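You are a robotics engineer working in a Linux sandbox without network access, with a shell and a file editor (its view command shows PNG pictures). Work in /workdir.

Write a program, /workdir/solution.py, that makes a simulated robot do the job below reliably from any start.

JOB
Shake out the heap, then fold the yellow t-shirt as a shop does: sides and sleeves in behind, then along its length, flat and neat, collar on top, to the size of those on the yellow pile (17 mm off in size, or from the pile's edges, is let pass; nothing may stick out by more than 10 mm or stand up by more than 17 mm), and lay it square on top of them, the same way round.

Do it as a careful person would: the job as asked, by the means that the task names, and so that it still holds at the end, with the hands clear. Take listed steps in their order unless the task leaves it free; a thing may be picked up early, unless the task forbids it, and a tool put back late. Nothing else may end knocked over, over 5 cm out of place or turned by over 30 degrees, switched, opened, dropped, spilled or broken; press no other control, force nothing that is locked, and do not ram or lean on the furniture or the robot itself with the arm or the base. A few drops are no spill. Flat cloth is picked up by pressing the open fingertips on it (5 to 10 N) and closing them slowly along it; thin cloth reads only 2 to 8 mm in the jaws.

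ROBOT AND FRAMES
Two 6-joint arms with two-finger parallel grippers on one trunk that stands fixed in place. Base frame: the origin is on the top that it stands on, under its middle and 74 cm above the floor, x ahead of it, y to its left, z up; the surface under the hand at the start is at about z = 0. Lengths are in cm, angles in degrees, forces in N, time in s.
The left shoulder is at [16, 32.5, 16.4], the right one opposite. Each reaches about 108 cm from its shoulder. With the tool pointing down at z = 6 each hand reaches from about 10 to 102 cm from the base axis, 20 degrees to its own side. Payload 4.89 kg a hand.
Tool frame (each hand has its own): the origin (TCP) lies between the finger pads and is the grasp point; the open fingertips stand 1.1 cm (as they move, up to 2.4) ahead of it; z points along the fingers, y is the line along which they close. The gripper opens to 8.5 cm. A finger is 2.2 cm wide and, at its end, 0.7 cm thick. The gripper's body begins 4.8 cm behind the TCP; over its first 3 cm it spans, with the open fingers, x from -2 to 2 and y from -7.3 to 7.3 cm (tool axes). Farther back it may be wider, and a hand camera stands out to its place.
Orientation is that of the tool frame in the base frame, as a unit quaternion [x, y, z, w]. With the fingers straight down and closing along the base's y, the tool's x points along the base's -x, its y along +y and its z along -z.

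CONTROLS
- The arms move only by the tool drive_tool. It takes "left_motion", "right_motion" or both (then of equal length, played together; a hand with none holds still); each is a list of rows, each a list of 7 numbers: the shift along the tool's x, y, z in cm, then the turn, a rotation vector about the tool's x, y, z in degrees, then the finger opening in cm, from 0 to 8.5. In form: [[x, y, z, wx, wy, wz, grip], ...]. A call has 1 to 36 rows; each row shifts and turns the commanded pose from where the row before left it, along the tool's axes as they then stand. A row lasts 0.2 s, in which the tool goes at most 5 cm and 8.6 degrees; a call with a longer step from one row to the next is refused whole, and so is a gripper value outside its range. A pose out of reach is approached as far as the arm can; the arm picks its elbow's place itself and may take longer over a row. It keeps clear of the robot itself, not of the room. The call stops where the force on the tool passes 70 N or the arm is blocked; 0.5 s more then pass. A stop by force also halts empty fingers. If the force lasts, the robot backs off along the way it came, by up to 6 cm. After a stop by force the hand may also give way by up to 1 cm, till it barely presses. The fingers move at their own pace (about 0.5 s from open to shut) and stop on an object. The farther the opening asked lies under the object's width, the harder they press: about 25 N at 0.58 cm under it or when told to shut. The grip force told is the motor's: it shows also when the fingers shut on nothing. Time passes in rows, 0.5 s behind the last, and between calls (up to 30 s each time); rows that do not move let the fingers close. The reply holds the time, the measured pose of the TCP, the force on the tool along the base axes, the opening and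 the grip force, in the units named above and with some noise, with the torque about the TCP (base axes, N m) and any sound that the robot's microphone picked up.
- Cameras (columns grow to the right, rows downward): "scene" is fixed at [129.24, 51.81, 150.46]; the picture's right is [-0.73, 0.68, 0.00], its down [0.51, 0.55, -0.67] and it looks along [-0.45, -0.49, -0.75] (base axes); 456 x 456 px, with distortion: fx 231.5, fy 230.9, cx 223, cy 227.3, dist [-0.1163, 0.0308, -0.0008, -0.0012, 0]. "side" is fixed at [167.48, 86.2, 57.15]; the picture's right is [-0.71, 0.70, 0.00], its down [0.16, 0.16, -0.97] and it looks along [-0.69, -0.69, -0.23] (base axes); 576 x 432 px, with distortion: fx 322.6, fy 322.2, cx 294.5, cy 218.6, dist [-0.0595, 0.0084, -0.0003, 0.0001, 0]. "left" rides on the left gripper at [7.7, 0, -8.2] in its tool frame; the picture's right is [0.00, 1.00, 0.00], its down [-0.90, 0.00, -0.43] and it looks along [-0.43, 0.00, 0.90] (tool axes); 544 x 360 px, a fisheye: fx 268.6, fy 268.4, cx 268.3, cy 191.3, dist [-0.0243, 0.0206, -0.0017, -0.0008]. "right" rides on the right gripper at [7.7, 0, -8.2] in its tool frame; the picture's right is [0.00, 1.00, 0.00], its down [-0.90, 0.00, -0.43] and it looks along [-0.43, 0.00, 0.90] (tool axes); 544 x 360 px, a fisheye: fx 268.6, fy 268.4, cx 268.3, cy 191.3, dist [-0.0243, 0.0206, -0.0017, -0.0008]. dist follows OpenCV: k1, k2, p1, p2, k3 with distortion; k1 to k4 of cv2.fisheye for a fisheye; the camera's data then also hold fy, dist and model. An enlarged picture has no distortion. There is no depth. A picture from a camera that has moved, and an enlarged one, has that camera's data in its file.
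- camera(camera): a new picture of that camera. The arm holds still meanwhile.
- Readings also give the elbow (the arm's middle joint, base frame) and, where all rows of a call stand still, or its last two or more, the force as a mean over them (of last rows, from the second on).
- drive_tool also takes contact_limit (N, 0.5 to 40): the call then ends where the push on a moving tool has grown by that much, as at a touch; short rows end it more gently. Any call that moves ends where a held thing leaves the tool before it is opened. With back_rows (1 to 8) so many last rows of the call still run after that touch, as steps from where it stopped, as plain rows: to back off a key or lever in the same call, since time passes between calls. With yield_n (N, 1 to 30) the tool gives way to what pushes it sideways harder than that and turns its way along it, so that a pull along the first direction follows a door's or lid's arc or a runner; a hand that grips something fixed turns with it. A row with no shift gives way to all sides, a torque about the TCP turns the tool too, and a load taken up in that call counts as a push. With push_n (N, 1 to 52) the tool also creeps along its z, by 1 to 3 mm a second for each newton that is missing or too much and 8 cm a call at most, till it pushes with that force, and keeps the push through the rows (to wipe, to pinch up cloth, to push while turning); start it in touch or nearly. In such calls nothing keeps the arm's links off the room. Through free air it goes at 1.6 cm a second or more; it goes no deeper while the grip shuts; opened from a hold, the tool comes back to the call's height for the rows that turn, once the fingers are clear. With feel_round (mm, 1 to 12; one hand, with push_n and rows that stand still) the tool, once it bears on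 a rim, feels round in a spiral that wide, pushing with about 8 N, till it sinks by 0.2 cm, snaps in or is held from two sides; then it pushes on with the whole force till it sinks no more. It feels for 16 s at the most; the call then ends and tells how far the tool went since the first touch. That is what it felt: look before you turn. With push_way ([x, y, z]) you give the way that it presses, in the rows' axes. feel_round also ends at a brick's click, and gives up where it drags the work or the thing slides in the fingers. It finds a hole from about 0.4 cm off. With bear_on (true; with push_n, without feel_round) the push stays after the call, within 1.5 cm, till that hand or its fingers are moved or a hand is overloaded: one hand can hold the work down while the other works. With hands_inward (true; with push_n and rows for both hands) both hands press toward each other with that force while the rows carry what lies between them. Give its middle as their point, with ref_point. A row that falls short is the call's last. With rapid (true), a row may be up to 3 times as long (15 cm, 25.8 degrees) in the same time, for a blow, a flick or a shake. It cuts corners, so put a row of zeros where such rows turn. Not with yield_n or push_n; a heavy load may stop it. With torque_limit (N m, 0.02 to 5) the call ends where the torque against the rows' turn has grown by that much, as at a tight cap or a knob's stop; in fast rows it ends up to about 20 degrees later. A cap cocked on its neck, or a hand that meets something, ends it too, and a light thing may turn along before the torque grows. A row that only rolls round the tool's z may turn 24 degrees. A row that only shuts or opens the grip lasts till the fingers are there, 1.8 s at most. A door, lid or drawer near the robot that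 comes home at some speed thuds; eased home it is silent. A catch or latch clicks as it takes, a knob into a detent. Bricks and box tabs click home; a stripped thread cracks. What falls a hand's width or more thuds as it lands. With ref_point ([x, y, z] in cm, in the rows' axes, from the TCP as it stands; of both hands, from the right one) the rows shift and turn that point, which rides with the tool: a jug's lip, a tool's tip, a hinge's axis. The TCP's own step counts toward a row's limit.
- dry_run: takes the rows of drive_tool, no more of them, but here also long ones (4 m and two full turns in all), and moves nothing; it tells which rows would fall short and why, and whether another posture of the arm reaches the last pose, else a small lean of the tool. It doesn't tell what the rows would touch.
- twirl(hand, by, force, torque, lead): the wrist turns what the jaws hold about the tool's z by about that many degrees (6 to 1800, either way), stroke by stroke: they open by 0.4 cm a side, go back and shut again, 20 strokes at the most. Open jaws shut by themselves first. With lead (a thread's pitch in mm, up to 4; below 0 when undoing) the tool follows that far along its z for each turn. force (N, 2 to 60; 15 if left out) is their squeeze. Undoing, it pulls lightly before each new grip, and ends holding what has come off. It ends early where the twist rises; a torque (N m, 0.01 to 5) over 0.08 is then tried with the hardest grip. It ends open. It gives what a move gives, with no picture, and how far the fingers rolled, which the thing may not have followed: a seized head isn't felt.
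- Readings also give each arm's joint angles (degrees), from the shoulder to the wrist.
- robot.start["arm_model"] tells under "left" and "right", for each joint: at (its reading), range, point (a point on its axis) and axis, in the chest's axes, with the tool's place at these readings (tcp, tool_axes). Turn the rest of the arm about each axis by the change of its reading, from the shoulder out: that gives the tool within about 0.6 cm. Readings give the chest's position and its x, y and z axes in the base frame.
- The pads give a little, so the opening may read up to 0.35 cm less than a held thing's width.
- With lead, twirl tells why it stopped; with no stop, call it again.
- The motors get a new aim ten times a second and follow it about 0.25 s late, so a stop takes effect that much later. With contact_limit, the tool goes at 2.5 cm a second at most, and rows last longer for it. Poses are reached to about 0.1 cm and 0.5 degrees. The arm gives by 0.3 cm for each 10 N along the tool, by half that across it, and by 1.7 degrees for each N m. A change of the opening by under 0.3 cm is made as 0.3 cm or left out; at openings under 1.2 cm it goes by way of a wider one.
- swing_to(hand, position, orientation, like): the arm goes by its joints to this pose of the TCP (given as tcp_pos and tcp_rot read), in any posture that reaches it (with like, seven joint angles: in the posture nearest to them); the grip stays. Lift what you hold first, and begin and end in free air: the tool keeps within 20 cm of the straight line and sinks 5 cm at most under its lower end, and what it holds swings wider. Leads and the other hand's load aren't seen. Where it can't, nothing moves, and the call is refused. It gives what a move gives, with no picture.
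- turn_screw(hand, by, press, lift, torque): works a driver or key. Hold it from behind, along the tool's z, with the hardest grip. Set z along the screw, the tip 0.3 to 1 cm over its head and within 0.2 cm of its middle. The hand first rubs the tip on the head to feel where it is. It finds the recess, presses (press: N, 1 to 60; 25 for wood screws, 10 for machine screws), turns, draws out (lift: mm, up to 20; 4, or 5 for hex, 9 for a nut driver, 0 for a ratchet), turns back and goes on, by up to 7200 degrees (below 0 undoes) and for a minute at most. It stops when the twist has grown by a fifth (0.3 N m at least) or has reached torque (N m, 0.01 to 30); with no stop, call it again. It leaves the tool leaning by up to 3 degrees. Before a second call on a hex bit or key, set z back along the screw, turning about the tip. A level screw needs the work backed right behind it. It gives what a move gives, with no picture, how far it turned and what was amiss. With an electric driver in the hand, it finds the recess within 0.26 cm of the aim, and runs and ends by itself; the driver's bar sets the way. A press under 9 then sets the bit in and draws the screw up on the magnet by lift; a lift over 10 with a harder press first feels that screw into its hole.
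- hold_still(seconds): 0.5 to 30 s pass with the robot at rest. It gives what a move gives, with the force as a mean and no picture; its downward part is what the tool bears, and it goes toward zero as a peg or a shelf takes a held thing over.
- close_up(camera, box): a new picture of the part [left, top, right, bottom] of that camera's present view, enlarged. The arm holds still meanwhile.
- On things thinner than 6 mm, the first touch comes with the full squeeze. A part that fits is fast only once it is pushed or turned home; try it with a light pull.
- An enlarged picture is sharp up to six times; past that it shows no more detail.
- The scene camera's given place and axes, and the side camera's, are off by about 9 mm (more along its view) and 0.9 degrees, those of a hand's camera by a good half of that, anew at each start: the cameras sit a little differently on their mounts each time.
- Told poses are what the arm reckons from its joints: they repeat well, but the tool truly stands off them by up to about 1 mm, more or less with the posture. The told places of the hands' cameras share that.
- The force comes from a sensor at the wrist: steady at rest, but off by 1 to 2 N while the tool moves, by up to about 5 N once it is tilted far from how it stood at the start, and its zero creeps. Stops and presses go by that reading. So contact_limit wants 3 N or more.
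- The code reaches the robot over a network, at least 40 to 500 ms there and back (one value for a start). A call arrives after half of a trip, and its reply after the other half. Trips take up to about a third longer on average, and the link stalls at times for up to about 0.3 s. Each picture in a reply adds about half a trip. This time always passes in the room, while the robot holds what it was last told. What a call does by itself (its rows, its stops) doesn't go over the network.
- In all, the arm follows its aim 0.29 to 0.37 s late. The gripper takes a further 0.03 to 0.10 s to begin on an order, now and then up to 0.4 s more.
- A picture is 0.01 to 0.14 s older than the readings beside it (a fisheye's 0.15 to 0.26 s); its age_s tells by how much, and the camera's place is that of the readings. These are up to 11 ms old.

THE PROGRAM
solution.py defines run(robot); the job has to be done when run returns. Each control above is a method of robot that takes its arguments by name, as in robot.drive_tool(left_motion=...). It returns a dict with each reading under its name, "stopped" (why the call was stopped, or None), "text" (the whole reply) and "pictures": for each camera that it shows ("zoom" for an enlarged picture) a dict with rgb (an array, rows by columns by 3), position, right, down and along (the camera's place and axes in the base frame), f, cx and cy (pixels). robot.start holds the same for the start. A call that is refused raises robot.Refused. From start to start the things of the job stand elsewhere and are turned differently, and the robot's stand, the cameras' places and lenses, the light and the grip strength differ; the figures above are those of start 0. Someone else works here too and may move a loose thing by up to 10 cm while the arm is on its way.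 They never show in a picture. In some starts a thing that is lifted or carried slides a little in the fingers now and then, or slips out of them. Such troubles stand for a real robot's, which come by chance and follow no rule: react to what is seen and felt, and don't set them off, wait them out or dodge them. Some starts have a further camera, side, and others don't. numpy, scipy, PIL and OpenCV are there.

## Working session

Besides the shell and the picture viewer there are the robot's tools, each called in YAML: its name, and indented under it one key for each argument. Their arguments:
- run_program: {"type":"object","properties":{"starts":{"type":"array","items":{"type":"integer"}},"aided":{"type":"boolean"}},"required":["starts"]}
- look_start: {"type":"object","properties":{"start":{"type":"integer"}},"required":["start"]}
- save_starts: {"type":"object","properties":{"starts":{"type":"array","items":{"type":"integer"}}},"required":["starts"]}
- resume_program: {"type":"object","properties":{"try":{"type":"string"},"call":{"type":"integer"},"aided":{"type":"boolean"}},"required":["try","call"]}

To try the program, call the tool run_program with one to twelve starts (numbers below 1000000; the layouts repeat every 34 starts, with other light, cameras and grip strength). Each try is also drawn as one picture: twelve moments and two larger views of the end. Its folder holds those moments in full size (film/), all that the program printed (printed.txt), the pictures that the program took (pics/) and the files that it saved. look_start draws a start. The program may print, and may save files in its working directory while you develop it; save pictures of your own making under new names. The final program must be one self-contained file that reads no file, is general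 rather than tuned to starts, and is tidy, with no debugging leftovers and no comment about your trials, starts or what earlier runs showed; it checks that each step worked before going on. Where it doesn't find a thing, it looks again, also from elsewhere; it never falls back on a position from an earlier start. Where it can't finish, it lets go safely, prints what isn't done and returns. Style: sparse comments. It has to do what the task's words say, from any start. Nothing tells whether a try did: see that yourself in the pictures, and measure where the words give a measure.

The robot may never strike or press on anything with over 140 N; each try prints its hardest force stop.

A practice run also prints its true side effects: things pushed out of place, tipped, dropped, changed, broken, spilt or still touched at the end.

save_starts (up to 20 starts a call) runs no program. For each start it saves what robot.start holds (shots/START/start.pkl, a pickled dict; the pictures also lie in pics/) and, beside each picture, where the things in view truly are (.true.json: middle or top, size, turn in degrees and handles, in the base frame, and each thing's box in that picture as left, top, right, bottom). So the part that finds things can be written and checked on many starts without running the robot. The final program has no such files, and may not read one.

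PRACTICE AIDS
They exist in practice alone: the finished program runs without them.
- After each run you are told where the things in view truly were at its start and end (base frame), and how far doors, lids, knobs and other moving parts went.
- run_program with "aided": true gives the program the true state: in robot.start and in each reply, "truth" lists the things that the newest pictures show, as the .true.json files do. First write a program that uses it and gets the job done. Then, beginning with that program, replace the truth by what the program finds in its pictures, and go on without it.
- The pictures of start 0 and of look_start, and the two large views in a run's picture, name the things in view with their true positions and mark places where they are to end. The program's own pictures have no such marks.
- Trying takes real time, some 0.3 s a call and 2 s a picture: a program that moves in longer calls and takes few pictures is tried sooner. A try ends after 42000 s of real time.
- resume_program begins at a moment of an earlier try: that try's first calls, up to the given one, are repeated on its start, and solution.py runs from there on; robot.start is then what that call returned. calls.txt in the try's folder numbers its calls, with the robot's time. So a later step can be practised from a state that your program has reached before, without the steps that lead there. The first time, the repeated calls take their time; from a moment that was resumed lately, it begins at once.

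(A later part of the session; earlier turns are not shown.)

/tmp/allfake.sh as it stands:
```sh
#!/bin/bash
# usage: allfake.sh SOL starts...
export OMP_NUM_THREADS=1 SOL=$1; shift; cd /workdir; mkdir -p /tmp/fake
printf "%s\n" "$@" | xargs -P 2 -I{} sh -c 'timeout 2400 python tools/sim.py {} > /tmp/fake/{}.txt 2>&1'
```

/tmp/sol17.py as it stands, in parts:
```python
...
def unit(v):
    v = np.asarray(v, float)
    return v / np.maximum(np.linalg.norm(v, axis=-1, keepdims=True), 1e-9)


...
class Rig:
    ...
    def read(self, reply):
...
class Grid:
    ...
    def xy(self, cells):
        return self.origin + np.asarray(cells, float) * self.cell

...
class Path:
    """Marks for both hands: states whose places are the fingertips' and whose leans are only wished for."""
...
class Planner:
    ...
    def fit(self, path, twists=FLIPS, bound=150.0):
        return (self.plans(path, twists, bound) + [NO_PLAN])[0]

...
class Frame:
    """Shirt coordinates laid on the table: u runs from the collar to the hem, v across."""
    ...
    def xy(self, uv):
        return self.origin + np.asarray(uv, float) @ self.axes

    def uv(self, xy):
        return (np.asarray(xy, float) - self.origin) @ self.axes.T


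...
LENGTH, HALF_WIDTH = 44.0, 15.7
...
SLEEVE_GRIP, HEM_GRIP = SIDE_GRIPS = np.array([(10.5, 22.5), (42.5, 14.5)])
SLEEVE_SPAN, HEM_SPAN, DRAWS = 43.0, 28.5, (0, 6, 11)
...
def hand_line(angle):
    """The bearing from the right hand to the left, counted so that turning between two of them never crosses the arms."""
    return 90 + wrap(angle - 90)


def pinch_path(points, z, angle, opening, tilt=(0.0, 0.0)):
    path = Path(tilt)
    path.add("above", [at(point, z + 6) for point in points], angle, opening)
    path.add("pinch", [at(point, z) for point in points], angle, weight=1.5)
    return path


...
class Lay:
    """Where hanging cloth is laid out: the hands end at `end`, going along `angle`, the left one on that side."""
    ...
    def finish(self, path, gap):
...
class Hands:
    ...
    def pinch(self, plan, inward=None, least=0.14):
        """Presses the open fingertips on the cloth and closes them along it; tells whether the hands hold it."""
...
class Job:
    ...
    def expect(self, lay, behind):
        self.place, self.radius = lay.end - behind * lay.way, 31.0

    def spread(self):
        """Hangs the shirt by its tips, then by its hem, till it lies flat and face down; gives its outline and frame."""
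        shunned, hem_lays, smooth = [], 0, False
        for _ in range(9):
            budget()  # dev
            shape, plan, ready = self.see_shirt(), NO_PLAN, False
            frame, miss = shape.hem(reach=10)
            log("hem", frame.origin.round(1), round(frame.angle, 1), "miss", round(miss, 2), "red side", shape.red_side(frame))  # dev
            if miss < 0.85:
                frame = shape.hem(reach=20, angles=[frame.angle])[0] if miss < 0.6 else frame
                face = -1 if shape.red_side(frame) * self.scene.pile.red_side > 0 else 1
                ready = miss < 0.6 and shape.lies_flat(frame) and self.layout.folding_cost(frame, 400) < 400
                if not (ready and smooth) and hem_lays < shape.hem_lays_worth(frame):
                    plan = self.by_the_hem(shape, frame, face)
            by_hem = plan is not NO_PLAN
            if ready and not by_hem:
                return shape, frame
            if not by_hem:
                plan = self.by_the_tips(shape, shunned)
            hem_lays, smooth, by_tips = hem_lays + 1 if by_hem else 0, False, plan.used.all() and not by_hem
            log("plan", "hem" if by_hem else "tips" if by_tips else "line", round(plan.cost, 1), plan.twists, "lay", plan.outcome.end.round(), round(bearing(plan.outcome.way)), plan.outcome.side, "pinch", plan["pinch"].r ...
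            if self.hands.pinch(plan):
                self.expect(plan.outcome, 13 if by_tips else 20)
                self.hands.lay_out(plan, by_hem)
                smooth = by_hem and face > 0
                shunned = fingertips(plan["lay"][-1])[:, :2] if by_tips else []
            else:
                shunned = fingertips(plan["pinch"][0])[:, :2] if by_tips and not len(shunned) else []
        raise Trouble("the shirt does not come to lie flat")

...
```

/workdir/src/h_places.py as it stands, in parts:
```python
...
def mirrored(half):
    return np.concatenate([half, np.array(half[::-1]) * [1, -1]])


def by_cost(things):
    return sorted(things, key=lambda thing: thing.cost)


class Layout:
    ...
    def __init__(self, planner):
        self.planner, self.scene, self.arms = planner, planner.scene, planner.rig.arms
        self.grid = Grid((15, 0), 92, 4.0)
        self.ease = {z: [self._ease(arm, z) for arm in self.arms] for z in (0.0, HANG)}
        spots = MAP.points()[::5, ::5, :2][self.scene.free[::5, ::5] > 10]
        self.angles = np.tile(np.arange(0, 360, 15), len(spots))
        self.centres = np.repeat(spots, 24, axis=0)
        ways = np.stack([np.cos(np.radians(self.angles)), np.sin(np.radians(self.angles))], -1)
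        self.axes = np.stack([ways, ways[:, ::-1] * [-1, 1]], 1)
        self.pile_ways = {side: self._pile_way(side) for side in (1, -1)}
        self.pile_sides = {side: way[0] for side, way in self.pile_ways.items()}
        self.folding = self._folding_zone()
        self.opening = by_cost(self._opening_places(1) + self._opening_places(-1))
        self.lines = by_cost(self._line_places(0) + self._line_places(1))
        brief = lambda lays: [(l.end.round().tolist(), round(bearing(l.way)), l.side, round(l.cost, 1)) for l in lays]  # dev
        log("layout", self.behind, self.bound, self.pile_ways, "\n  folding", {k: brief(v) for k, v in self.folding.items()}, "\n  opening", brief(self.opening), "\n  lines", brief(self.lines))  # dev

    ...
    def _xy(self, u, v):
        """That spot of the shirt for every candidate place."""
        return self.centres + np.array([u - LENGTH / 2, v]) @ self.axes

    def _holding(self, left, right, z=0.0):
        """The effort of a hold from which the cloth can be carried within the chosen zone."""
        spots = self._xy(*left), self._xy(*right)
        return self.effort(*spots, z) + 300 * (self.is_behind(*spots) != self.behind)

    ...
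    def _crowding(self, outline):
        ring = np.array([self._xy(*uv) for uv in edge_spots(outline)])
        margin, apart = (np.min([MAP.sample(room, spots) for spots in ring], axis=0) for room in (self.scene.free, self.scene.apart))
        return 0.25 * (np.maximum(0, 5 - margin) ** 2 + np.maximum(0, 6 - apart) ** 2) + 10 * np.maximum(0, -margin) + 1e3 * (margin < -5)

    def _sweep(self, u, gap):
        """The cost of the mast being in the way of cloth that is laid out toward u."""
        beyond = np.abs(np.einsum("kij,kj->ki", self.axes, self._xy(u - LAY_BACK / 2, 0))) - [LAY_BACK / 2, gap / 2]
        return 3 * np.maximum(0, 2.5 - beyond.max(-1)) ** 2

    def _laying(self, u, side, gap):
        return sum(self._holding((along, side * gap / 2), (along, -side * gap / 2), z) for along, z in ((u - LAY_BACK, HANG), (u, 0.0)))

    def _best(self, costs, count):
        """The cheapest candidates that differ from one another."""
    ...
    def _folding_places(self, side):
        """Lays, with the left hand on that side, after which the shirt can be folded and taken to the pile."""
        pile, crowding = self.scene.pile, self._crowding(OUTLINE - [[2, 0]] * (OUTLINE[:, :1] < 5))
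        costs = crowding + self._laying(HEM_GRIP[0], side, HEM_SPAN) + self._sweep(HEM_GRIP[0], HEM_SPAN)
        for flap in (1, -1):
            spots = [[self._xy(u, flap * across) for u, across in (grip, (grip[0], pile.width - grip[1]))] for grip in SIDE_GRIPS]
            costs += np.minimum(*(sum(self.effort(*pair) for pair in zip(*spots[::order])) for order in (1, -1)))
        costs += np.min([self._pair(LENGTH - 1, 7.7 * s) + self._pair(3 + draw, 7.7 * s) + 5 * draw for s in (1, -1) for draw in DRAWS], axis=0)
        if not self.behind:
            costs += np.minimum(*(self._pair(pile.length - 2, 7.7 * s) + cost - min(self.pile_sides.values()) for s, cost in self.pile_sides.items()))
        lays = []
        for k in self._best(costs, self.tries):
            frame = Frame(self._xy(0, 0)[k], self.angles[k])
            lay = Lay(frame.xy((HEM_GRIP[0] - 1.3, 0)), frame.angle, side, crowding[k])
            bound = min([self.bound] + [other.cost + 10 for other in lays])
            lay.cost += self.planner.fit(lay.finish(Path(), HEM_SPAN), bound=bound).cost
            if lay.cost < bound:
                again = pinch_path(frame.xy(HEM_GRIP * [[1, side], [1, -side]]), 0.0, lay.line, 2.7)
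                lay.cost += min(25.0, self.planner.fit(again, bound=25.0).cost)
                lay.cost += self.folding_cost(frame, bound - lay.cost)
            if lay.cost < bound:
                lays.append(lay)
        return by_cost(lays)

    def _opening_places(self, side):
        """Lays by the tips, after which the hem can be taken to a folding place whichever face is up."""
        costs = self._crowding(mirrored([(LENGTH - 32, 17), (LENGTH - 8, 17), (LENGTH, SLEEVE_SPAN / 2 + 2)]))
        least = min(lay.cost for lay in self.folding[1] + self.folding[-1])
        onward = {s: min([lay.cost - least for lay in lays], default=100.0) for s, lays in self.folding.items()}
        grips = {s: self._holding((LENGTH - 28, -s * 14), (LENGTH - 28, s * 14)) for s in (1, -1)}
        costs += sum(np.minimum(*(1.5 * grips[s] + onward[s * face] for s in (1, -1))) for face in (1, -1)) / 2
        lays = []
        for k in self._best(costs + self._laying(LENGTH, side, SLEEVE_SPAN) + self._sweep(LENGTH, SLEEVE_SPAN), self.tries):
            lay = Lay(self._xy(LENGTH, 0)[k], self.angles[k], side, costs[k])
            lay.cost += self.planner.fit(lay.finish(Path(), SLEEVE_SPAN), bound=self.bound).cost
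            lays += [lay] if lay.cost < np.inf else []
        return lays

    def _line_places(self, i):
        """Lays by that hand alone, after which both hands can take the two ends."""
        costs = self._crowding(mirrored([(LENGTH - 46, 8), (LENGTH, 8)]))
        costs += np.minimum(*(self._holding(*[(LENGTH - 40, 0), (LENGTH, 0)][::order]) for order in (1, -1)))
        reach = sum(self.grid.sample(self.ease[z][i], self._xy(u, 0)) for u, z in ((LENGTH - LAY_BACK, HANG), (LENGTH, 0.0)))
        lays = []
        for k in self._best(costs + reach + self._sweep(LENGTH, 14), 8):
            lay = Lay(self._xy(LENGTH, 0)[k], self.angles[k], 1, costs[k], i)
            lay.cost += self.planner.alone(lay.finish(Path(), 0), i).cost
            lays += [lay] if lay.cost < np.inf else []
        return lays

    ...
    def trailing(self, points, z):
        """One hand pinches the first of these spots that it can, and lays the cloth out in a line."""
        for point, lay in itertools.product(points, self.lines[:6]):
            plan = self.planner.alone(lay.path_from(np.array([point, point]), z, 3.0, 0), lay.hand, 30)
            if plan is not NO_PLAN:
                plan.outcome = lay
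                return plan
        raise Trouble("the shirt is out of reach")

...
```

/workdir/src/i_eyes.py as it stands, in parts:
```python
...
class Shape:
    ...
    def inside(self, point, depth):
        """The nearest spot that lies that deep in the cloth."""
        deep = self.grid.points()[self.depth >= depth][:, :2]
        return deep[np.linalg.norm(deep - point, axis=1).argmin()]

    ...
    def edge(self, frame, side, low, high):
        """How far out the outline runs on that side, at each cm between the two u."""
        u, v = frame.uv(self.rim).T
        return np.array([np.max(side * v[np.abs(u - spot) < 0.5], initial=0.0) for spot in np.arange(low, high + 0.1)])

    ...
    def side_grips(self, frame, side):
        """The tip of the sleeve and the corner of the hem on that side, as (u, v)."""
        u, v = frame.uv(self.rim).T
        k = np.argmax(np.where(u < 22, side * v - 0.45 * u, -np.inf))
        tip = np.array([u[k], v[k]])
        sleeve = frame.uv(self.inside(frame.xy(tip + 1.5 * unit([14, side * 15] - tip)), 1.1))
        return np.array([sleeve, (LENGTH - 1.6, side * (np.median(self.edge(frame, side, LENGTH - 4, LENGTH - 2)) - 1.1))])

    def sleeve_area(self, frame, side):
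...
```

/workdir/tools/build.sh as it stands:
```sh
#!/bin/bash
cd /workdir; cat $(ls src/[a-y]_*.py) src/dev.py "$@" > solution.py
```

```bash
cd /workdir; export OMP_NUM_THREADS=1; python - <<'EOF'
def sub(f, a, b, n=1):
    s=open(f).read(); assert s.count(a)>=1, (f,a); assert n==0 or s.count(a)==n, (f,a,s.count(a)); open(f,'w').write(s.replace(a,b))
f='src/h_places.py'
s=open(f).read(); a=s.index('    def _opening_places('); b=s.index('    def _line_places(')
s=s[:a]+'''    def _hem_pinch(self, frame, side, most):
        path = pinch_path(frame.xy(HEM_GRIP * [[1, side], [1, -side]]), 0.0, hand_line(frame.angle + 90 * side), 2.7)
        return min(most, self.planner.fit(path, bound=most).cost)

    def _opening_places(self, side):
        """Lays by the tips, after which the hem can be taken to a folding place whichever face is up."""
        crowding = self._crowding(mirrored([(LENGTH - 32, 17), (LENGTH - 8, 17), (LENGTH, SLEEVE_SPAN / 2 + 2)]))
        least = min(lay.cost for lay in self.folding[1] + self.folding[-1])
        folding = {s: min([lay.cost - least for lay in lays], default=100.0) for s, lays in self.folding.items()}

        def onward(pinch):
            return sum(np.minimum(*(pinch[s] + folding[s * face] for s in (1, -1))) for face in (1, -1)) / 2

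        costs = crowding + onward({s: 1.5 * self._holding((LENGTH - 28, -s * 14), (LENGTH - 28, s * 14)) for s in (1, -1)})
        lays = []
        for k in self._best(costs + self._laying(LENGTH, side, SLEEVE_SPAN) + self._sweep(LENGTH, SLEEVE_SPAN), self.tries):
            lay = Lay(self._xy(LENGTH, 0)[k], self.angles[k], side, crowding[k])
            lay.cost += self.planner.fit(lay.finish(Path(), SLEEVE_SPAN), bound=self.bound).cost
            if lay.cost < np.inf:
                frames = [Frame(lay.end + ahead * lay.way, self.angles[k] + 180) for ahead in (10, 15)]
                lay.cost += onward({s: sum(self._hem_pinch(frame, s, 100.0) for frame in frames) / 2 for s in (1, -1)})
                lays.append(lay)
        return lays

'''+s[b:]
open(f,'w').write(s)
sub(f,'''                again = pinch_path(frame.xy(HEM_GRIP * [[1, side], [1, -side]]), 0.0, lay.line, 2.7)
                lay.cost += min(25.0, self.planner.fit(again, bound=25.0).cost)
''','''                lay.cost += self._hem_pinch(frame, side, 25.0)
''')
sub(f,'''itertools.product(points, self.lines[:6])''','''itertools.product(points, by_cost(self.lines)[:6])''')
sub(f,'''        self.opening = by_cost(self._opening_places(1) + self._opening_places(-1))
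        self.lines = by_cost(self._line_places(0) + self._line_places(1))
''','''        self.opening = self._opening_places(1) + self._opening_places(-1)
        self.lines = self._line_places(0) + self._line_places(1)
''')
sub(f,'''round(l.cost, 1)) for l in lays]''','''round(float(l.cost), 1)) for l in by_cost(lays)[:10]]''')
sub(f,'''        return by_cost(lays)

''','''        return lays

''')
sub('src/k_job.py','''                self.expect(plan.outcome, 13 if by_tips else 20)
''','''                self.expect(plan.outcome, 13 if by_tips else 20)
                plan.outcome.cost += 2 if by_hem else 8  # a lay that is needed again is then made elsewhere
''')
EOF
tools/build.sh; cp solution.py /tmp/sol17.py; echo "LIMIT[0]=1e9" >> /tmp/sol17.py; nohup /tmp/allfake.sh /tmp/sol17.py 28 32 15 20 0 9 > /dev/null 2>&1 &
sleep 575; cut -c1-330 /tmp/fake/28.txt
```

```text
== start 28
start 28
calibration 2425 2256 1266 0.0003 [ 0.01 -0.01  0.    0.    0.   -0.   -0.   -0.01 -0.    0.01 -0.   -0.  ]
table 268.2042702615261 [[-37.0, -52.0], [44.0, -52.0], [44.0, 70.0], [-37.0, 70.0]]
yellow [([4.2, -19.6], np.float64(420.25)), ([15.1, 8.9], np.float64(199.25))] others [([32.0, 52.0], np.float64(613.75))]
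as_pile 4.397360544651747 0.004634469747543335 1.0201010999373887 (17.799999237060547, 21.799999237060547) [([-0.1, -21.7], np.float64(19.6))] 0.0
pile [  4.46 -20.1 ] [180.    22.5   18.5    5.     3.29]
layout False 300.0 {1: (np.float64(10.13304523951871), 6.0, 0.0), -1: (np.float64(13.930806624590975), 6.0, 0.0)} 
  folding {1: [([32.0, -7.0], -60, 1, 95.9), ([30.0, -4.0], -60, 1, 252.9)], -1: [([32.0, -7.0], -60, -1, 85.9), ([30.0, -4.0], -60, -1, 235.2)]} 
  opening [([9.0, -3.0], -135, -1, 77.6), ([24.0, 29.0], 105, 1, 79.6), ([19.0, 29.0], 105, 1, 79.8), ([22.0, 31.0], 105, 1, 82.1), ([14.0, 1.0], -120, -1, 82.7), ([9.0, 2.0], -135, -1, 86.9), ([22.0, 26.0], 105, 1, 87.6), ([12.0, -3.0], -135, 1, 90.2), ([11.0, -2.0], -120, -1, 90.3), ([9.0, -1.0], -135, 1, 94.8)] 
  lines [([-24.0, 20.0], 180, 1, 0.3), ([-32.0, 20.0], 180, 1, 0.3), ([-17.0, 20.0], 180, 1, 0.3), ([32.0, -20.0], -90, 1, 0.7), ([32.0, 20.0], 90, 1, 0.7), ([32.0, -27.0], -90, 1, 0.7), ([34.0, 12.0], -15, 1, 0.8), ([19.0, 14.0], -15, 1, 0.8), ([27.0, 20.0], 0, 1, 0.9), ([32.0, -20.0], -90, 1, 0.9)]
shape [14.6  8.8] area 212 cut 0.0 red []
hem [52.2 13.7] 175.8 miss 1.5 red side 0.0
plan tips 94.4 (0, 0) lay [24. 29.] 105 1 pinch [[[9.9, 16.7, 2.4, -59.8, 5.0, -8.6, 0.0], [19.1, 0.9, 2.4, 120.2, 5.0, -8.6, 0.0]]]
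gap 42.1
   FAKE -> rect [21.3 38.3] -75.0 face 1
shape [27.7 12.6] area 1077 cut 0.0 red [([23.9, 22.4], np.float64(14.4))]
hem [20.3 38.1] 285.6 miss 0.59 red side -2.3794378540170067
   tucked 6.1 top 11.0 reach 20.7 -22.0
   armpits [np.float64(17.7), np.float64(17.5)]
plan hem 93.4 (180, 180) lay [32. -7.] -60 -1 pinch [[[18.3, -6.8, 2.4, 208.0, 0.0, 0.0, 0.0], [43.1, 6.4, 2.4, 388.0, 8.8, 4.7, 0.0]]]
gap 28.6
   FAKE -> flat [11.1 29.4] -60.0 face 1.0
shape [22.1 10.5] area 1434 cut 0.099 red []
shape [22.1 10.5] area 1431 cut 0.097 red []
hem [10.8 29.3] 300.3 miss 0.24 red side 0.0
   tucked 0.2 top 0.1 reach 23.6 -23.7
sleeves [58, 46]
tugs {(): 200.0, (4.5, -4.5): np.float64(10.710774529220714)}
   FAKE tugged 4.5
shape [26.1 13.6] area 1392 cut 0.0 red []
sleeves [60, 58] [15.8 32.2] 300.2 0.67 expected [16.  32.3]
   FAKE tugged -4.5
shape [22.1 10.5] area 1435 cut 0.096 red []
shape [22.1 10.5] area 1432 cut 0.103 red []
sleeves [58, 46] [11.1 29.5] 299.9 0.17 expected [10.9 29.4]
side 1 frame [11.1 29.5] 299.9 edge [ 9.2 12.7 16.6 20.3 23.6 23.1 22.  21.1 20.2 15.7 15.7 15.7 15.7 15.6
 15.7 15.7 15.6 15.7 15.8 15.3] [np.True_, np.True_]
fold [[10.7, 22.3], [42.4, 13.7]] 4.0 [[[35.7, 31.2, 2.5, -60.1, 7.5, -13.0, 0.0], [44.1, -0.5, 2.4, 119.9, 5.0, -8.7, 0.0]]] [[12.5, 18.6, 3.5, -60.1, -30.3, -17.5, 0.0], [36.2, -5.0, 3.6, 119.9, -21.0, -23.6, 0.0]]
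   FAKE -> fold1 [11.1 29.4] -60.0 face 1.0
shape [18.8  8.3] area 1106 cut 0.112 red []
shape [18.7  8.3] area 1104 cut 0.119 red []
refit [np.float32(0.14), np.float32(0.97)]
side 1 frame [11.  29.4] 299.9 edge [8.9 9.  9.  9.  9.  9.  9.1 9.1 9.1 9.1 9.1 9.  9.1 9.1 9.  9.1 9.1 9.1
 9.1 9.1] [np.False_, np.False_]
side -1 frame [10.8 29.2] 300.0 edge [ 9.1 12.6 16.3 20.4 23.3 22.8 21.5 18.3 17.4 15.4 15.4 15.4 15.4 15.3
 15.4 15.4 15.3 15.3 14.6 15.4] [np.True_, np.True_]
fold [[10.8, -21.8], [42.4, -14.3]] 5.5 [[[-2.7, 9.0, 2.5, -60.0, -7.5, 13.0, 0.0], [19.7, -14.6, 2.4, 120.0, 2.5, -4.3, 0.0]]] [[19.9, 20.9, 3.9, -60.0, 35.3, 8.8, 0.0], [28.7, -9.6, 3.6, 120.0, 31.0, 6.3, 0.0]]
   FAKE -> fold2 [11.1 29.4] -60.0 face 1.0
shape [22.1 10.1] area 795 cut 0.0 red []
refit [np.float32(0.07), np.float32(1.58)]
side -1 frame [11.  29.4] 299.9 edge [9.  9.2 9.1 9.1 9.2 9.1 9.1 9.1 9.2 9.1 9.1 9.1 9.1 9.1 9.1 9.1 9.1 9.1
 9.1 9.1] [np.False_, np.False_]
strip [11.  29.3] [300.   43.9  18.3   0. ] [18.2 18.3 18.2 18.2 18.3 18.2 18.2 18.3 18.2 18.2 18.3 18.3 18.2 18.3
 18.2 18.2 18.3 18.2 18.3 18.2]
hem fold 10.1 [[[25.9, -11.5, 2.4, 30.0, -8.7, -5.0, 0.0], [39.4, -3.8, 2.4, 390.0, 26.0, 15.0, 0.0]]] [[5.5, 21.5, 4.3, 30.0, -39.6, -11.3, 0.0], [19.7, 29.5, 4.7, 390.0, 14.8, 14.3, 0.0]]
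   FAKE -> fold3 [11.1 29.4] -60.0 face 1.0
shape [16.7 19.4] area 401 cut 0.0 red []
box [11.  29.3] [300.   22.4  18.3   0.  300. ]
as_pile 4.414539773017168 0.004356328397989273 1.0080918658329492 (18.200000762939453, 22.0) [([-0.2, -21.6], np.float64(17.3))] 0.0
pile [  4.46 -20.09] [179.86  22.72  18.7    5.01   3.12]
stack [11.  29.3] [300.   22.4  18.3] 14.3 [[[28.0, 15.2, 2.8, -150.0, 21.3, 3.1, 0.0], [14.9, 7.6, 2.8, 30.0, 12.7, -1.9, 0.0]]] [[-2.7, -13.8, 9.0, -90.1, 15.0, -10.0, 0.0], [-5.2, -28.0, 8.3, 89.9, -50.0, -4.9, 0.0]]
   placed at [[8.3, -6.6], [8.3, 7.8]]
   FAKE -> done [11.1 29.4] -60.0 face 1.0
top covered 1.00 peak 2.39 jut -0.12 print [-1.73  0.18] [([1.5, -21.8], np.float64(21.5))]
== end 28 done clock 247 awake 40 minroom 3.4 cpu 220
```

```bash
cd /workdir; python - <<'EOF'
def sub(f, a, b, n=1):
    s=open(f).read(); assert s.count(a)>=1, (f,a); assert n==0 or s.count(a)==n, (f,a,s.count(a)); open(f,'w').write(s.replace(a,b))
sub('src/i_eyes.py','''        sleeve = frame.uv(self.inside(frame.xy(tip + 1.5 * unit([14, side * 15] - tip)), 1.1))
        return np.array([sleeve, (LENGTH - 1.6, side * (np.median(self.edge(frame, side, LENGTH - 4, LENGTH - 2)) - 1.1))])
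''','''        sleeve = tip + 1.5 * unit([14, side * 15] - tip)
        hem = (LENGTH - 1.6, side * (np.median(self.edge(frame, side, LENGTH - 4, LENGTH - 2)) - 1.1))
        return frame.uv([self.inside(frame.xy(sleeve), 1.1), self.inside(frame.xy(hem), 0.9)])
''')
EOF
sleep 400; for s in 32 15 20 0 9; do echo "--- $s"; grep -E "^layout|^  folding|^plan|^tugs|^tow|^hem fold|AGAIN|TROUBLE|== end|Error|top cov" /tmp/fake/$s.txt | cut -c1-200; done
```

```text
--- 32
layout False 300.0 {1: (np.float64(7.063947906895443), 6.0, 0.0), -1: (np.float64(23.643661322010537), 6.0, 0.0)} 
  folding {1: [([30.0, -1.0], -75, 1, 190.9), ([32.0, -4.0], -75, 1, 202.2), ([27.0, -4.0], -75, 1, 217.4)], -1: [([30.0, -1.0], -75, -1, 180.7), ([32.0, -4.0], -75, -1, 188.0), ([27.0, -4.0], -75, -1
plan tips 93.5 (0, 0) lay [24. 29.] 105 1 pinch [[[9.7, 16.7, 2.4, -58.7, 5.2, -8.5, 0.0], [19.3, 0.9, 2.4, 121.3, 5.2, -8.5, 0.0]]]
plan hem 224.6 (0, 180) lay [30. -1.] -75 -1 pinch [[[18.3, -6.8, 2.4, 27.7, 8.9, 4.6, 0.0], [43.1, 6.2, 2.4, 387.7, 8.9, 4.6, 0.0]]]
plan hem 227.0 (0, 0) lay [30. -1.] -75 -1 pinch [[[16.1, -5.9, 2.4, 14.9, 4.8, 1.3, 0.0], [43.1, 1.3, 2.4, 194.9, 9.7, 2.6, 0.0]]]
plan hem 228.8 (0, 0) lay [30. -1.] -75 -1 pinch [[[16.2, -5.9, 2.4, 15.3, 0.0, 0.0, 0.0], [43.2, 1.5, 2.4, 195.3, 9.6, 2.6, 0.0]]]
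plan hem 230.9 (0, 0) lay [30. -1.] -75 -1 pinch [[[16.3, -5.9, 2.4, 15.4, 0.0, 0.0, 0.0], [43.1, 1.5, 2.4, 195.4, 9.6, 2.7, 0.0]]]
plan tips 108.8 (0, 270) lay [14.  1.] -120 -1 pinch [[[16.5, -5.3, 2.5, 56.6, 13.7, 20.9, 0.0], [43.0, 34.7, 2.5, 506.6, 12.5, -8.2, 0.0]]]
plan tips 187.1 (0, 210) lay [12. -3.] -135 -1 pinch [[[-18.6, 17.9, 2.4, 15.2, -9.6, -2.6, 0.0], [24.0, 29.5, 2.4, 405.2, 3.5, 3.5, 0.0]]]
plan tips 98.6 (30, 180) lay [24. 29.] 105 1 pinch [[[24.0, 29.3, 2.5, -75.3, 5.1, -19.3, 0.0], [14.2, -6.2, 2.4, 254.7, -2.6, -9.6, 0.0]]]
plan tips 143.2 (300, 180) lay [22. 26.] 105 1 pinch [[[3.2, 29.7, 1.6, 240.8, -31.7, -56.7, 0.0], [24.7, -3.3, 2.4, 300.8, 5.1, -8.6, 0.0]]]
AGAIN the shirt does not come to lie flat
plan tips 114.9 (30, 180) lay [24. 29.] 105 1 pinch [[[-6.8, 21.9, 2.5, 14.8, -19.3, -5.1, 0.0], [31.6, 11.6, 2.4, 344.8, 9.6, -2.6, 0.0]]]
plan hem 239.9 (0, 180) lay [32. -4.] -75 -1 pinch [[[9.7, 21.8, 2.5, -72.8, 5.9, -19.1, 0.0], [18.1, -5.2, 2.4, 287.2, 1.5, -4.8, 0.0]]]
plan tips 113.5 (90, 240) lay [22. 26.] 105 1 pinch [[[11.9, -6.4, 2.4, 145.8, 0.0, 0.0, 0.0], [37.7, 31.5, 2.5, 475.8, 6.5, -13.5, 0.0]]]
plan hem 238.2 (0, 180) lay [30. -1.] -75 -1 pinch [[[16.6, -9.1, 2.4, 15.5, -4.8, -1.3, 0.0], [43.2, -1.7, 2.4, 375.5, 9.6, 2.7, 0.0]]]
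tugs {(): 200.0}
hem fold 62.4 [[[22.8, -4.2, 2.4, 15.0, -9.7, -2.6, 0.0], [37.4, -0.3, 2.5, 195.0, 14.5, 3.9, 0.0]]] [[14.3, 25.9, 4.4, 15.0, -12.8, -29.3, 0.0], [28.4, 30.1, 4.5, 195.0, -0.9, -15.8, 0.0]]
top covered 1.00 peak 2.41 jut 0.24 print [-0.94  0.55] [([6.4, -21.9], np.float64(24.4))]
== end 32 done clock 745 awake 168 minroom 0.7 cpu 405
--- 15
layout True 300.0 {1: (np.float64(2.0238283523820204), 6.0, 0.0), -1: (np.float64(1.7187290589838682), 6.0, 0.0)} 
  folding {1: [([-16.0, 8.0], -30, 1, 51.1), ([-13.0, 10.0], -30, 1, 51.9), ([-14.0, 6.0], -45, 1, 52.1), ([-18.0, 10.0], -30, 1, 52.8), ([-16.0, 13.0], -30, 1, 53.0)], -1: []} 
plan line 0.6 (30, 0) lay [-53.   9.] -135 1 pinch [[[12.7, 14.4, 2.4, -195.0, 9.7, -2.6, 0.0], [42.0, -42.0, 30.4, 0.0, 0.0, 0.0, 8.5]]]
plan tips 21.4 (0, 0) lay [-48.  39.] 120 -1 pinch [[[-23.9, 39.0, 2.4, -135.2, 0.0, 0.0, 0.0], [-51.9, 11.2, 2.4, 44.8, -7.1, -7.0, 0.0]]]
plan hem 82.1 (0, 0) lay [-16.   8.] -30 1 pinch [[[-44.7, 3.3, 2.4, 30.0, -26.0, -15.0, 0.0], [-20.6, 17.2, 2.2, 210.0, -39.0, -22.5, 0.0]]]
AGAIN no free way for the arms
plan hem 82.2 (0, 0) lay [-16.   8.] -30 1 pinch [[[-44.7, 3.3, 2.4, 30.0, -26.0, -15.0, 0.0], [-20.6, 17.2, 2.2, 210.0, -39.0, -22.5, 0.0]]]
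AGAIN no free way for the arms
plan hem 82.2 (0, 0) lay [-16.   8.] -30 1 pinch [[[-44.7, 3.3, 2.4, 30.0, -26.0, -15.0, 0.0], [-20.6, 17.2, 2.2, 210.0, -39.0, -22.5, 0.0]]]
AGAIN no free way for the arms
plan hem 82.2 (0, 0) lay [-16.   8.] -30 1 pinch [[[-44.7, 3.3, 2.4, 30.0, -26.0, -15.0, 0.0], [-20.6, 17.2, 2.2, 210.0, -39.0, -22.5, 0.0]]]
AGAIN no free way for the arms
plan hem 82.2 (0, 0) lay [-16.   8.] -30 1 pinch [[[-44.7, 3.3, 2.4, 30.0, -26.0, -15.0, 0.0], [-20.6, 17.2, 2.2, 210.0, -39.0, -22.5, 0.0]]]
AGAIN no free way for the arms
plan hem 82.1 (0, 0) lay [-16.   8.] -30 1 pinch [[[-44.8, 3.3, 2.4, 29.8, -26.0, -14.9, 0.0], [-20.6, 17.2, 2.2, 209.8, -39.1, -22.4, 0.0]]]
AGAIN no free way for the arms
TROUBLE no free way for the arms
== end 15 rect clock 162 awake 19 minroom 3.7 cpu 412
--- 20
--- 0
layout False 120.0 {1: (np.float64(9.47536131401907), 6.0, 0.0), -1: (np.float64(3.570810921793387), 6.0, 0.0)} 
  folding {1: [([59.0, 17.0], 30, 1, 27.0), ([25.0, 17.0], 90, 1, 34.2), ([49.0, 7.0], 30, 1, 79.5), ([54.0, 12.0], 30, 1, 97.9)], -1: [([16.0, 5.0], 180, -1, 28.4), ([25.0, -17.0], -120, -1, 31.6), (
plan tips 10.8 (330, 270) lay [11.  3.] 165 -1 pinch [[[5.2, 15.8, 2.5, 382.1, -18.5, -7.5, 0.0], [14.1, 26.4, 2.5, 502.1, 19.7, -15.3, 0.0]]]
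plan hem 27.1 (0, 0) lay [59. 17.] 30 1 pinch [[[46.6, 8.4, 2.4, -105.1, 2.6, 9.7, 0.0], [39.2, -19.0, 2.4, 74.9, -2.6, -9.7, 0.0]]]
tugs {(): 200.0, (-7, 7): np.float64(-60.929216844830066), (-4.5, 4.5): np.float64(-35.72500899395359)}
hem fold 1.3 [[[56.4, 24.1, 2.4, -60.0, -5.0, 8.7, 0.0], [64.0, 11.0, 2.4, 120.0, 5.0, -8.7, 0.0]]] [[22.7, 4.7, 4.3, -60.0, -31.0, -6.3, 0.0], [30.3, -8.1, 4.4, 120.0, -19.2, -16.8, 0.0]]
top covered 1.00 peak 2.41 jut 0.04 print [-1.33  0.37] [([36.8, 37.5], np.float64(26.3))]
== end 0 done clock 224 awake 42 minroom 3.9 cpu 137
--- 9
layout False 120.0 {1: (np.float64(7.623826522634628), 6.0, 0.0), -1: (np.float64(37.84898710401513), 6.0, 0.0)} 
  folding {1: [([64.0, -5.0], 0, 1, 6.4), ([59.0, -5.0], -15, 1, 7.0), ([52.0, -5.0], -30, 1, 14.3)], -1: [([38.0, -22.0], -90, -1, 18.0), ([28.0, 14.0], 90, -1, 20.1), ([25.0, -19.0], -105, -1, 35.0)
plan tips 6.3 (180, 0) lay [19. 32.] 120 -1 pinch [[[39.9, -3.2, 2.4, 120.7, -5.1, 8.6, 0.0], [49.3, -19.0, 2.4, 120.7, 5.1, -8.6, 0.0]]]
plan hem 8.3 (0, 180) lay [64. -5.] 0 1 pinch [[[23.1, -3.9, 2.4, 30.0, -8.7, -5.0, 0.0], [47.7, 10.3, 2.4, 390.0, 8.7, 5.0, 0.0]]]
plan hem 7.7 (180, 0) lay [59. -5.] -15 1 pinch [[[65.4, 9.2, 2.4, 90.0, 0.0, 5.0, 0.0], [65.4, -19.2, 2.4, 90.0, -0.0, -10.0, 0.0]]]
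tugs {(): 200.0, (-7, 7): np.float64(-66.82070251213811), (4.5, -4.5): np.float64(-20.47408181718762), (-4.5, 4.5): np.float64(-42.47946800674006)}
hem fold 3.3 [[[61.6, 1.9, 2.4, -105.0, 1.3, 4.8, 0.0], [57.7, -12.6, 2.4, 75.0, -2.6, -9.7, 0.0]]] [[24.4, 11.4, 4.4, -105.0, -20.6, 0.3, 0.0], [20.4, -2.6, 4.4, 75.0, -26.7, -3.2, 0.0]]
top covered 1.00 peak 2.41 jut 0.06 print [-1.02  0.  ] [([40.0, -48.1], np.float64(22.6))]
== end 9 done clock 266 awake 50 minroom 3.9 cpu 118
```

```bash
cd /workdir; grep -vE "^  (opening|lines|folding)" /tmp/fake/32.txt | cut -c1-150 | sed -n 8,60p; cat /tmp/fake/20.txt | cut -c1-250; ls -t /tmp/noway* | head -3; cat /tmp/nw.py
```

```text
layout False 300.0 {1: (np.float64(7.063947906895443), 6.0, 0.0), -1: (np.float64(23.643661322010537), 6.0, 0.0)} 
shape [14.5  8.8] area 212 cut 0.0 red []
hem [-19.1  24.6] 347.0 miss 1.42 red side 0.0
plan tips 93.5 (0, 0) lay [24. 29.] 105 1 pinch [[[9.7, 16.7, 2.4, -58.7, 5.2, -8.5, 0.0], [19.3, 0.9, 2.4, 121.3, 5.2, -8.5, 0.0]]]
gap 42.1
   FAKE -> rect [21.3 38.3] -75.0 face 1
shape [27.7 12.6] area 1077 cut 0.0 red [([23.9, 22.4], np.float64(14.3))]
hem [20.4 38.1] 285.6 miss 0.59 red side -2.424715619327236
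   tucked 6.1 top 10.9 reach 20.7 -22.0
   armpits [np.float64(17.7), np.float64(17.5)]
plan hem 224.6 (0, 180) lay [30. -1.] -75 -1 pinch [[[18.3, -6.8, 2.4, 27.7, 8.9, 4.6, 0.0], [43.1, 6.2, 2.4, 387.7, 8.9, 4.6, 0.0]]]
gap 28.6
   FAKE -> flat [18.8 39.1] -75.0 face 1.0
shape [24.3 17.5] area 1417 cut 0.048 red []
shape [24.3 17.5] area 1415 cut 0.056 red []
hem [18.7 39.1] 285.1 miss 0.07 red side 0.0
   tucked 2.7 top 0.0 reach 23.6 -23.7
   armpits [np.float64(18.3), np.float64(18.3)]
plan hem 227.0 (0, 0) lay [30. -1.] -75 -1 pinch [[[16.1, -5.9, 2.4, 14.9, 4.8, 1.3, 0.0], [43.1, 1.3, 2.4, 194.9, 9.7, 2.6, 0.0]]]
gap 28.6
   FAKE -> flat [18.9 39.1] -75.0 face 1.0
shape [24.4 17.5] area 1416 cut 0.055 red []
shape [24.4 17.5] area 1413 cut 0.058 red []
hem [18.7 39.2] 285.1 miss 0.07 red side 0.0
   tucked 2.7 top 0.1 reach 23.7 -23.6
   armpits [np.float64(18.4), np.float64(18.2)]
plan hem 228.8 (0, 0) lay [30. -1.] -75 -1 pinch [[[16.2, -5.9, 2.4, 15.3, 0.0, 0.0, 0.0], [43.2, 1.5, 2.4, 195.3, 9.6, 2.6, 0.0]]]
gap 28.6
   FAKE -> flat [19.  39.2] -75.0 face 1.0
shape [24.5 17.5] area 1415 cut 0.049 red []
shape [24.5 17.5] area 1410 cut 0.063 red []
hem [18.9 39.2] 285.0 miss 0.09 red side 0.0
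   tucked 2.6 top 0.1 reach 23.4 -23.7
   armpits [np.float64(18.4), np.float64(18.3)]
plan hem 230.9 (0, 0) lay [30. -1.] -75 -1 pinch [[[16.3, -5.9, 2.4, 15.4, 0.0, 0.0, 0.0], [43.1, 1.5, 2.4, 195.4, 9.6, 2.7, 0.0]]]
gap 28.6
   FAKE -> flat [19.  39.2] -75.0 face 1.0
shape [24.5 17.5] area 1416 cut 0.042 red []
shape [24.5 17.5] area 1412 cut 0.061 red []
hem [18.9 39.2] 285.0 miss 0.1 red side 0.0
   tucked 2.6 top 0.1 reach 23.4 -23.5
   armpits [np.float64(18.4), np.float64(18.2)]
plan tips 108.8 (0, 270) lay [14.  1.] -120 -1 pinch [[[16.5, -5.3, 2.5, 56.6, 13.7, 20.9, 0.0], [43.0, 34.7, 2.5, 506.6, 12.5, -8.2, 0.0]]]
gap 28.6
   FAKE tugged -18.6
shape [ 6.6 15.3] area 1222 cut 0.286 red []
shape [ 6.5 15.9] area 1186 cut 0.289 red []
hem [  3.5 -10.3] 81.8 miss 0.71 red side 0.0
   armpits [np.float64(37.8), np.float64(19.7)]
plan tips 187.1 (0, 210) lay [12. -3.] -135 -1 pinch [[[-18.6, 17.9, 2.4, 15.2, -9.6, -2.6, 0.0], [24.0, 29.5, 2.4, 405.2, 3.5, 3.5, 0.0]]]
gap 28.6
   FAKE -> fold1 [-0.1 34.1] -75.0 face 1.0
shape [15.2 15. ] area 631 cut 0.081 red []
/tmp/noway_677511.pkl
/tmp/noway_677309.pkl
/tmp/noway_677288.pkl
exec(open('/workdir/tools/scn.py').read())
rig,sc,T=scene_of(4)
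for f in sorted(glob.glob('/tmp/noway_*.pkl')):
    st,goal,m=ld(f); print(f); explain(rig,Plan(0,np.array([st,goal]),['a','b']))
    ok=0
    for k in range(5):
        rig.state=st.copy(); t=time.time()
        try: w=rig.route(goal,m); ok+=1; print('ok',len(w),round(time.time()-t,1))
        except Trouble: print('fail',round(time.time()-t,1))
cases={'cross':([pose((48,26),30,0,8.5),pose((48,-26),30,0,8.5)],[[39.9,-20.3,8.5,-58.7,10.4,-17.1,0],[28.4,-1.3,8.5,-58.7,-13,21.4,0]]),
 'back':([pose((48,26),30,0,8.5),pose((48,-26),30,0,8.5)],[pose((-35,35),8,240,3),pose((-30,5),8,60,3,(-15,0))])}
for n,(st,goal) in cases.items():
    st=np.array(st); goal=np.array([rig.unwound(i,np.array(g,float)) for i,g in enumerate(goal)]); print(n,rig.rooms(goal))
    for k in range(5):
        rig.state=st.copy(); t=time.time()
        try: w=rig.route(goal,3.8); print('ok',len(w),round(time.time()-t,1))
        except Trouble: print('fail',round(time.time()-t,1))
```

```bash
cd /workdir; ls; ls src; wc -l src/*; cat /tmp/fake/20.txt | tail -30; ps aux | grep -c "sim.py"
```

```text
exp
old
pics
runs
shots
solution.py
src
start0
tools
view
a_head.py
b_kin.py
c_rig.py
d_view.py
dev.py
e_hands.py
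f_scene.py
g_paths.py
h_places.py
i_eyes.py
j_hands.py
k_job.py
    48 src/a_head.py
    82 src/b_kin.py
   180 src/c_rig.py
   179 src/d_view.py
    40 src/dev.py
   189 src/e_hands.py
   141 src/f_scene.py
   148 src/g_paths.py
   282 src/h_places.py
   289 src/i_eyes.py
   158 src/j_hands.py
   332 src/k_job.py
  2068 total
   FAKE -> fold1 [-54.2  31.8] -30.0 face 1.0
shape [-37.1  17.3] area 1122 cut 0.0 red []
refit [np.float32(0.09), np.float32(0.94)]
side 1 frame [-54.4  31.6] 330.3 edge [9.2 9.4 9.3 9.3 9.3 9.3 9.3 9.3 9.3 9.4 9.3 9.2 9.2 9.2 9.2 9.2 9.2 9.3
 9.2 9.2] [np.False_, np.False_]
side -1 frame [-54.4  31.5] 330.0 edge [ 8.9 12.4 16.3 20.2 23.3 22.8 21.6 20.8 19.9 15.3 15.3 15.3 15.3 15.3
 15.3 15.3 15.3 15.4 15.3 15.3] [np.True_, np.True_]
fold [[10.6, -22.0], [42.4, -14.2]] 10.1 [[[-56.2, 7.2, 2.4, -30.0, -8.7, 5.0, 0.0], [-24.6, -2.1, 2.5, 330.0, 17.3, -10.0, 0.0]]] [[-43.2, 28.8, 4.3, -30.0, 12.5, 21.7, 0.0], [-20.5, 4.9, 3.9, 330.0, 9.8, -23.0, 0.0]]
   FAKE -> fold2 [-54.2  31.8] -30.0 face 1.0
shape [-35.   20.5] area 808 cut 0.0 red []
refit [np.float32(0.06), np.float32(1.58)]
side -1 frame [-54.2  31.8] 329.8 edge [9.3 9.4 9.4 9.4 9.4 9.4 9.3 9.4 9.3 9.3 9.4 9.3 9.3 9.3 9.3 9.2 9.3 9.3
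 9.3 9.3] [np.False_, np.False_]
strip [-54.2  31.6] [330.   43.9  18.6   0. ] [18.5 18.5 18.5 18.6 18.6 18.5 18.6 18.5 18.5 18.6 18.6 18.5 18.6 18.6
 18.5 18.6 18.6 18.6 18.5 18.6]
hem fold 8.6 [[[-13.4, 16.8, 2.4, -120.0, 0.0, 0.0, 0.0], [-21.1, 3.3, 2.5, 60.0, -12.5, -21.7, 0.0]]] [[-46.4, 35.6, 4.6, -120.0, -6.8, -1.8, 0.0], [-54.2, 22.1, 4.6, 60.0, -19.3, -23.5, 0.0]]
   FAKE -> fold3 [-54.2  31.8] -30.0 face 1.0
shape [-44.4  25.9] area 407 cut 0.0 red []
box [-54.2  31.6] [3.300e+02 2.230e+01 1.860e+01 1.000e-01 3.299e+02]
as_pile 4.405801959335804 0.003047507256269455 1.0063100604541306 (22.061731338500977, 18.1019344329834) [([15.2, -11.8], np.float64(21.2))] 0.0
pile [17.44 -7.44] [224.81  22.79  18.67   5.01   3.14]
tow 28.2 [-14.6 -11.3] 303.8 [[[42.0, 41.8, 30.4, 0.0, 1.9, -4.0, 8.5], [-36.6, 20.7, 2.8, 420.0, -8.1, -30.0, 0.0]]] [[41.9, 42.0, 30.4, 0.0, 0.0, 0.0, 8.5], [-4.7, -26.4, 4.1, 393.8, -27.7, 5.5, 0.0]]
   FAKE towed [-14.2 -11.3] -55.3
shape [ -7.8 -20.9] area 407 cut 0.0 red []
box [-14.3 -11.5] [3.046e+02 2.240e+01 1.850e+01 1.000e-01 3.046e+02]
stack [-14.3 -11.5] [304.6  22.4  18.5] 28.9 [[[3.7, -24.2, 2.8, -145.4, 12.8, -0.9, 0.0], [-9.8, -33.5, 2.6, 34.6, -32.5, -32.2, 0.0]]] [[7.4, -8.1, 9.1, -45.2, 10.6, -3.6, 0.0], [17.0, -18.0, 9.3, 134.8, 7.0, -7.1, 0.0]]
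   placed at [[8.3, -7.1], [8.4, 6.7]]
   FAKE -> done [-14.2 -11.3] -55.3 face 1.0
top covered 1.00 peak 2.42 jut 0.04 print [-1.   -0.01] [([15.9, -11.1], np.float64(24.3))]
== end 20 done clock 382 awake 66 minroom 3.0 cpu 630
1
```

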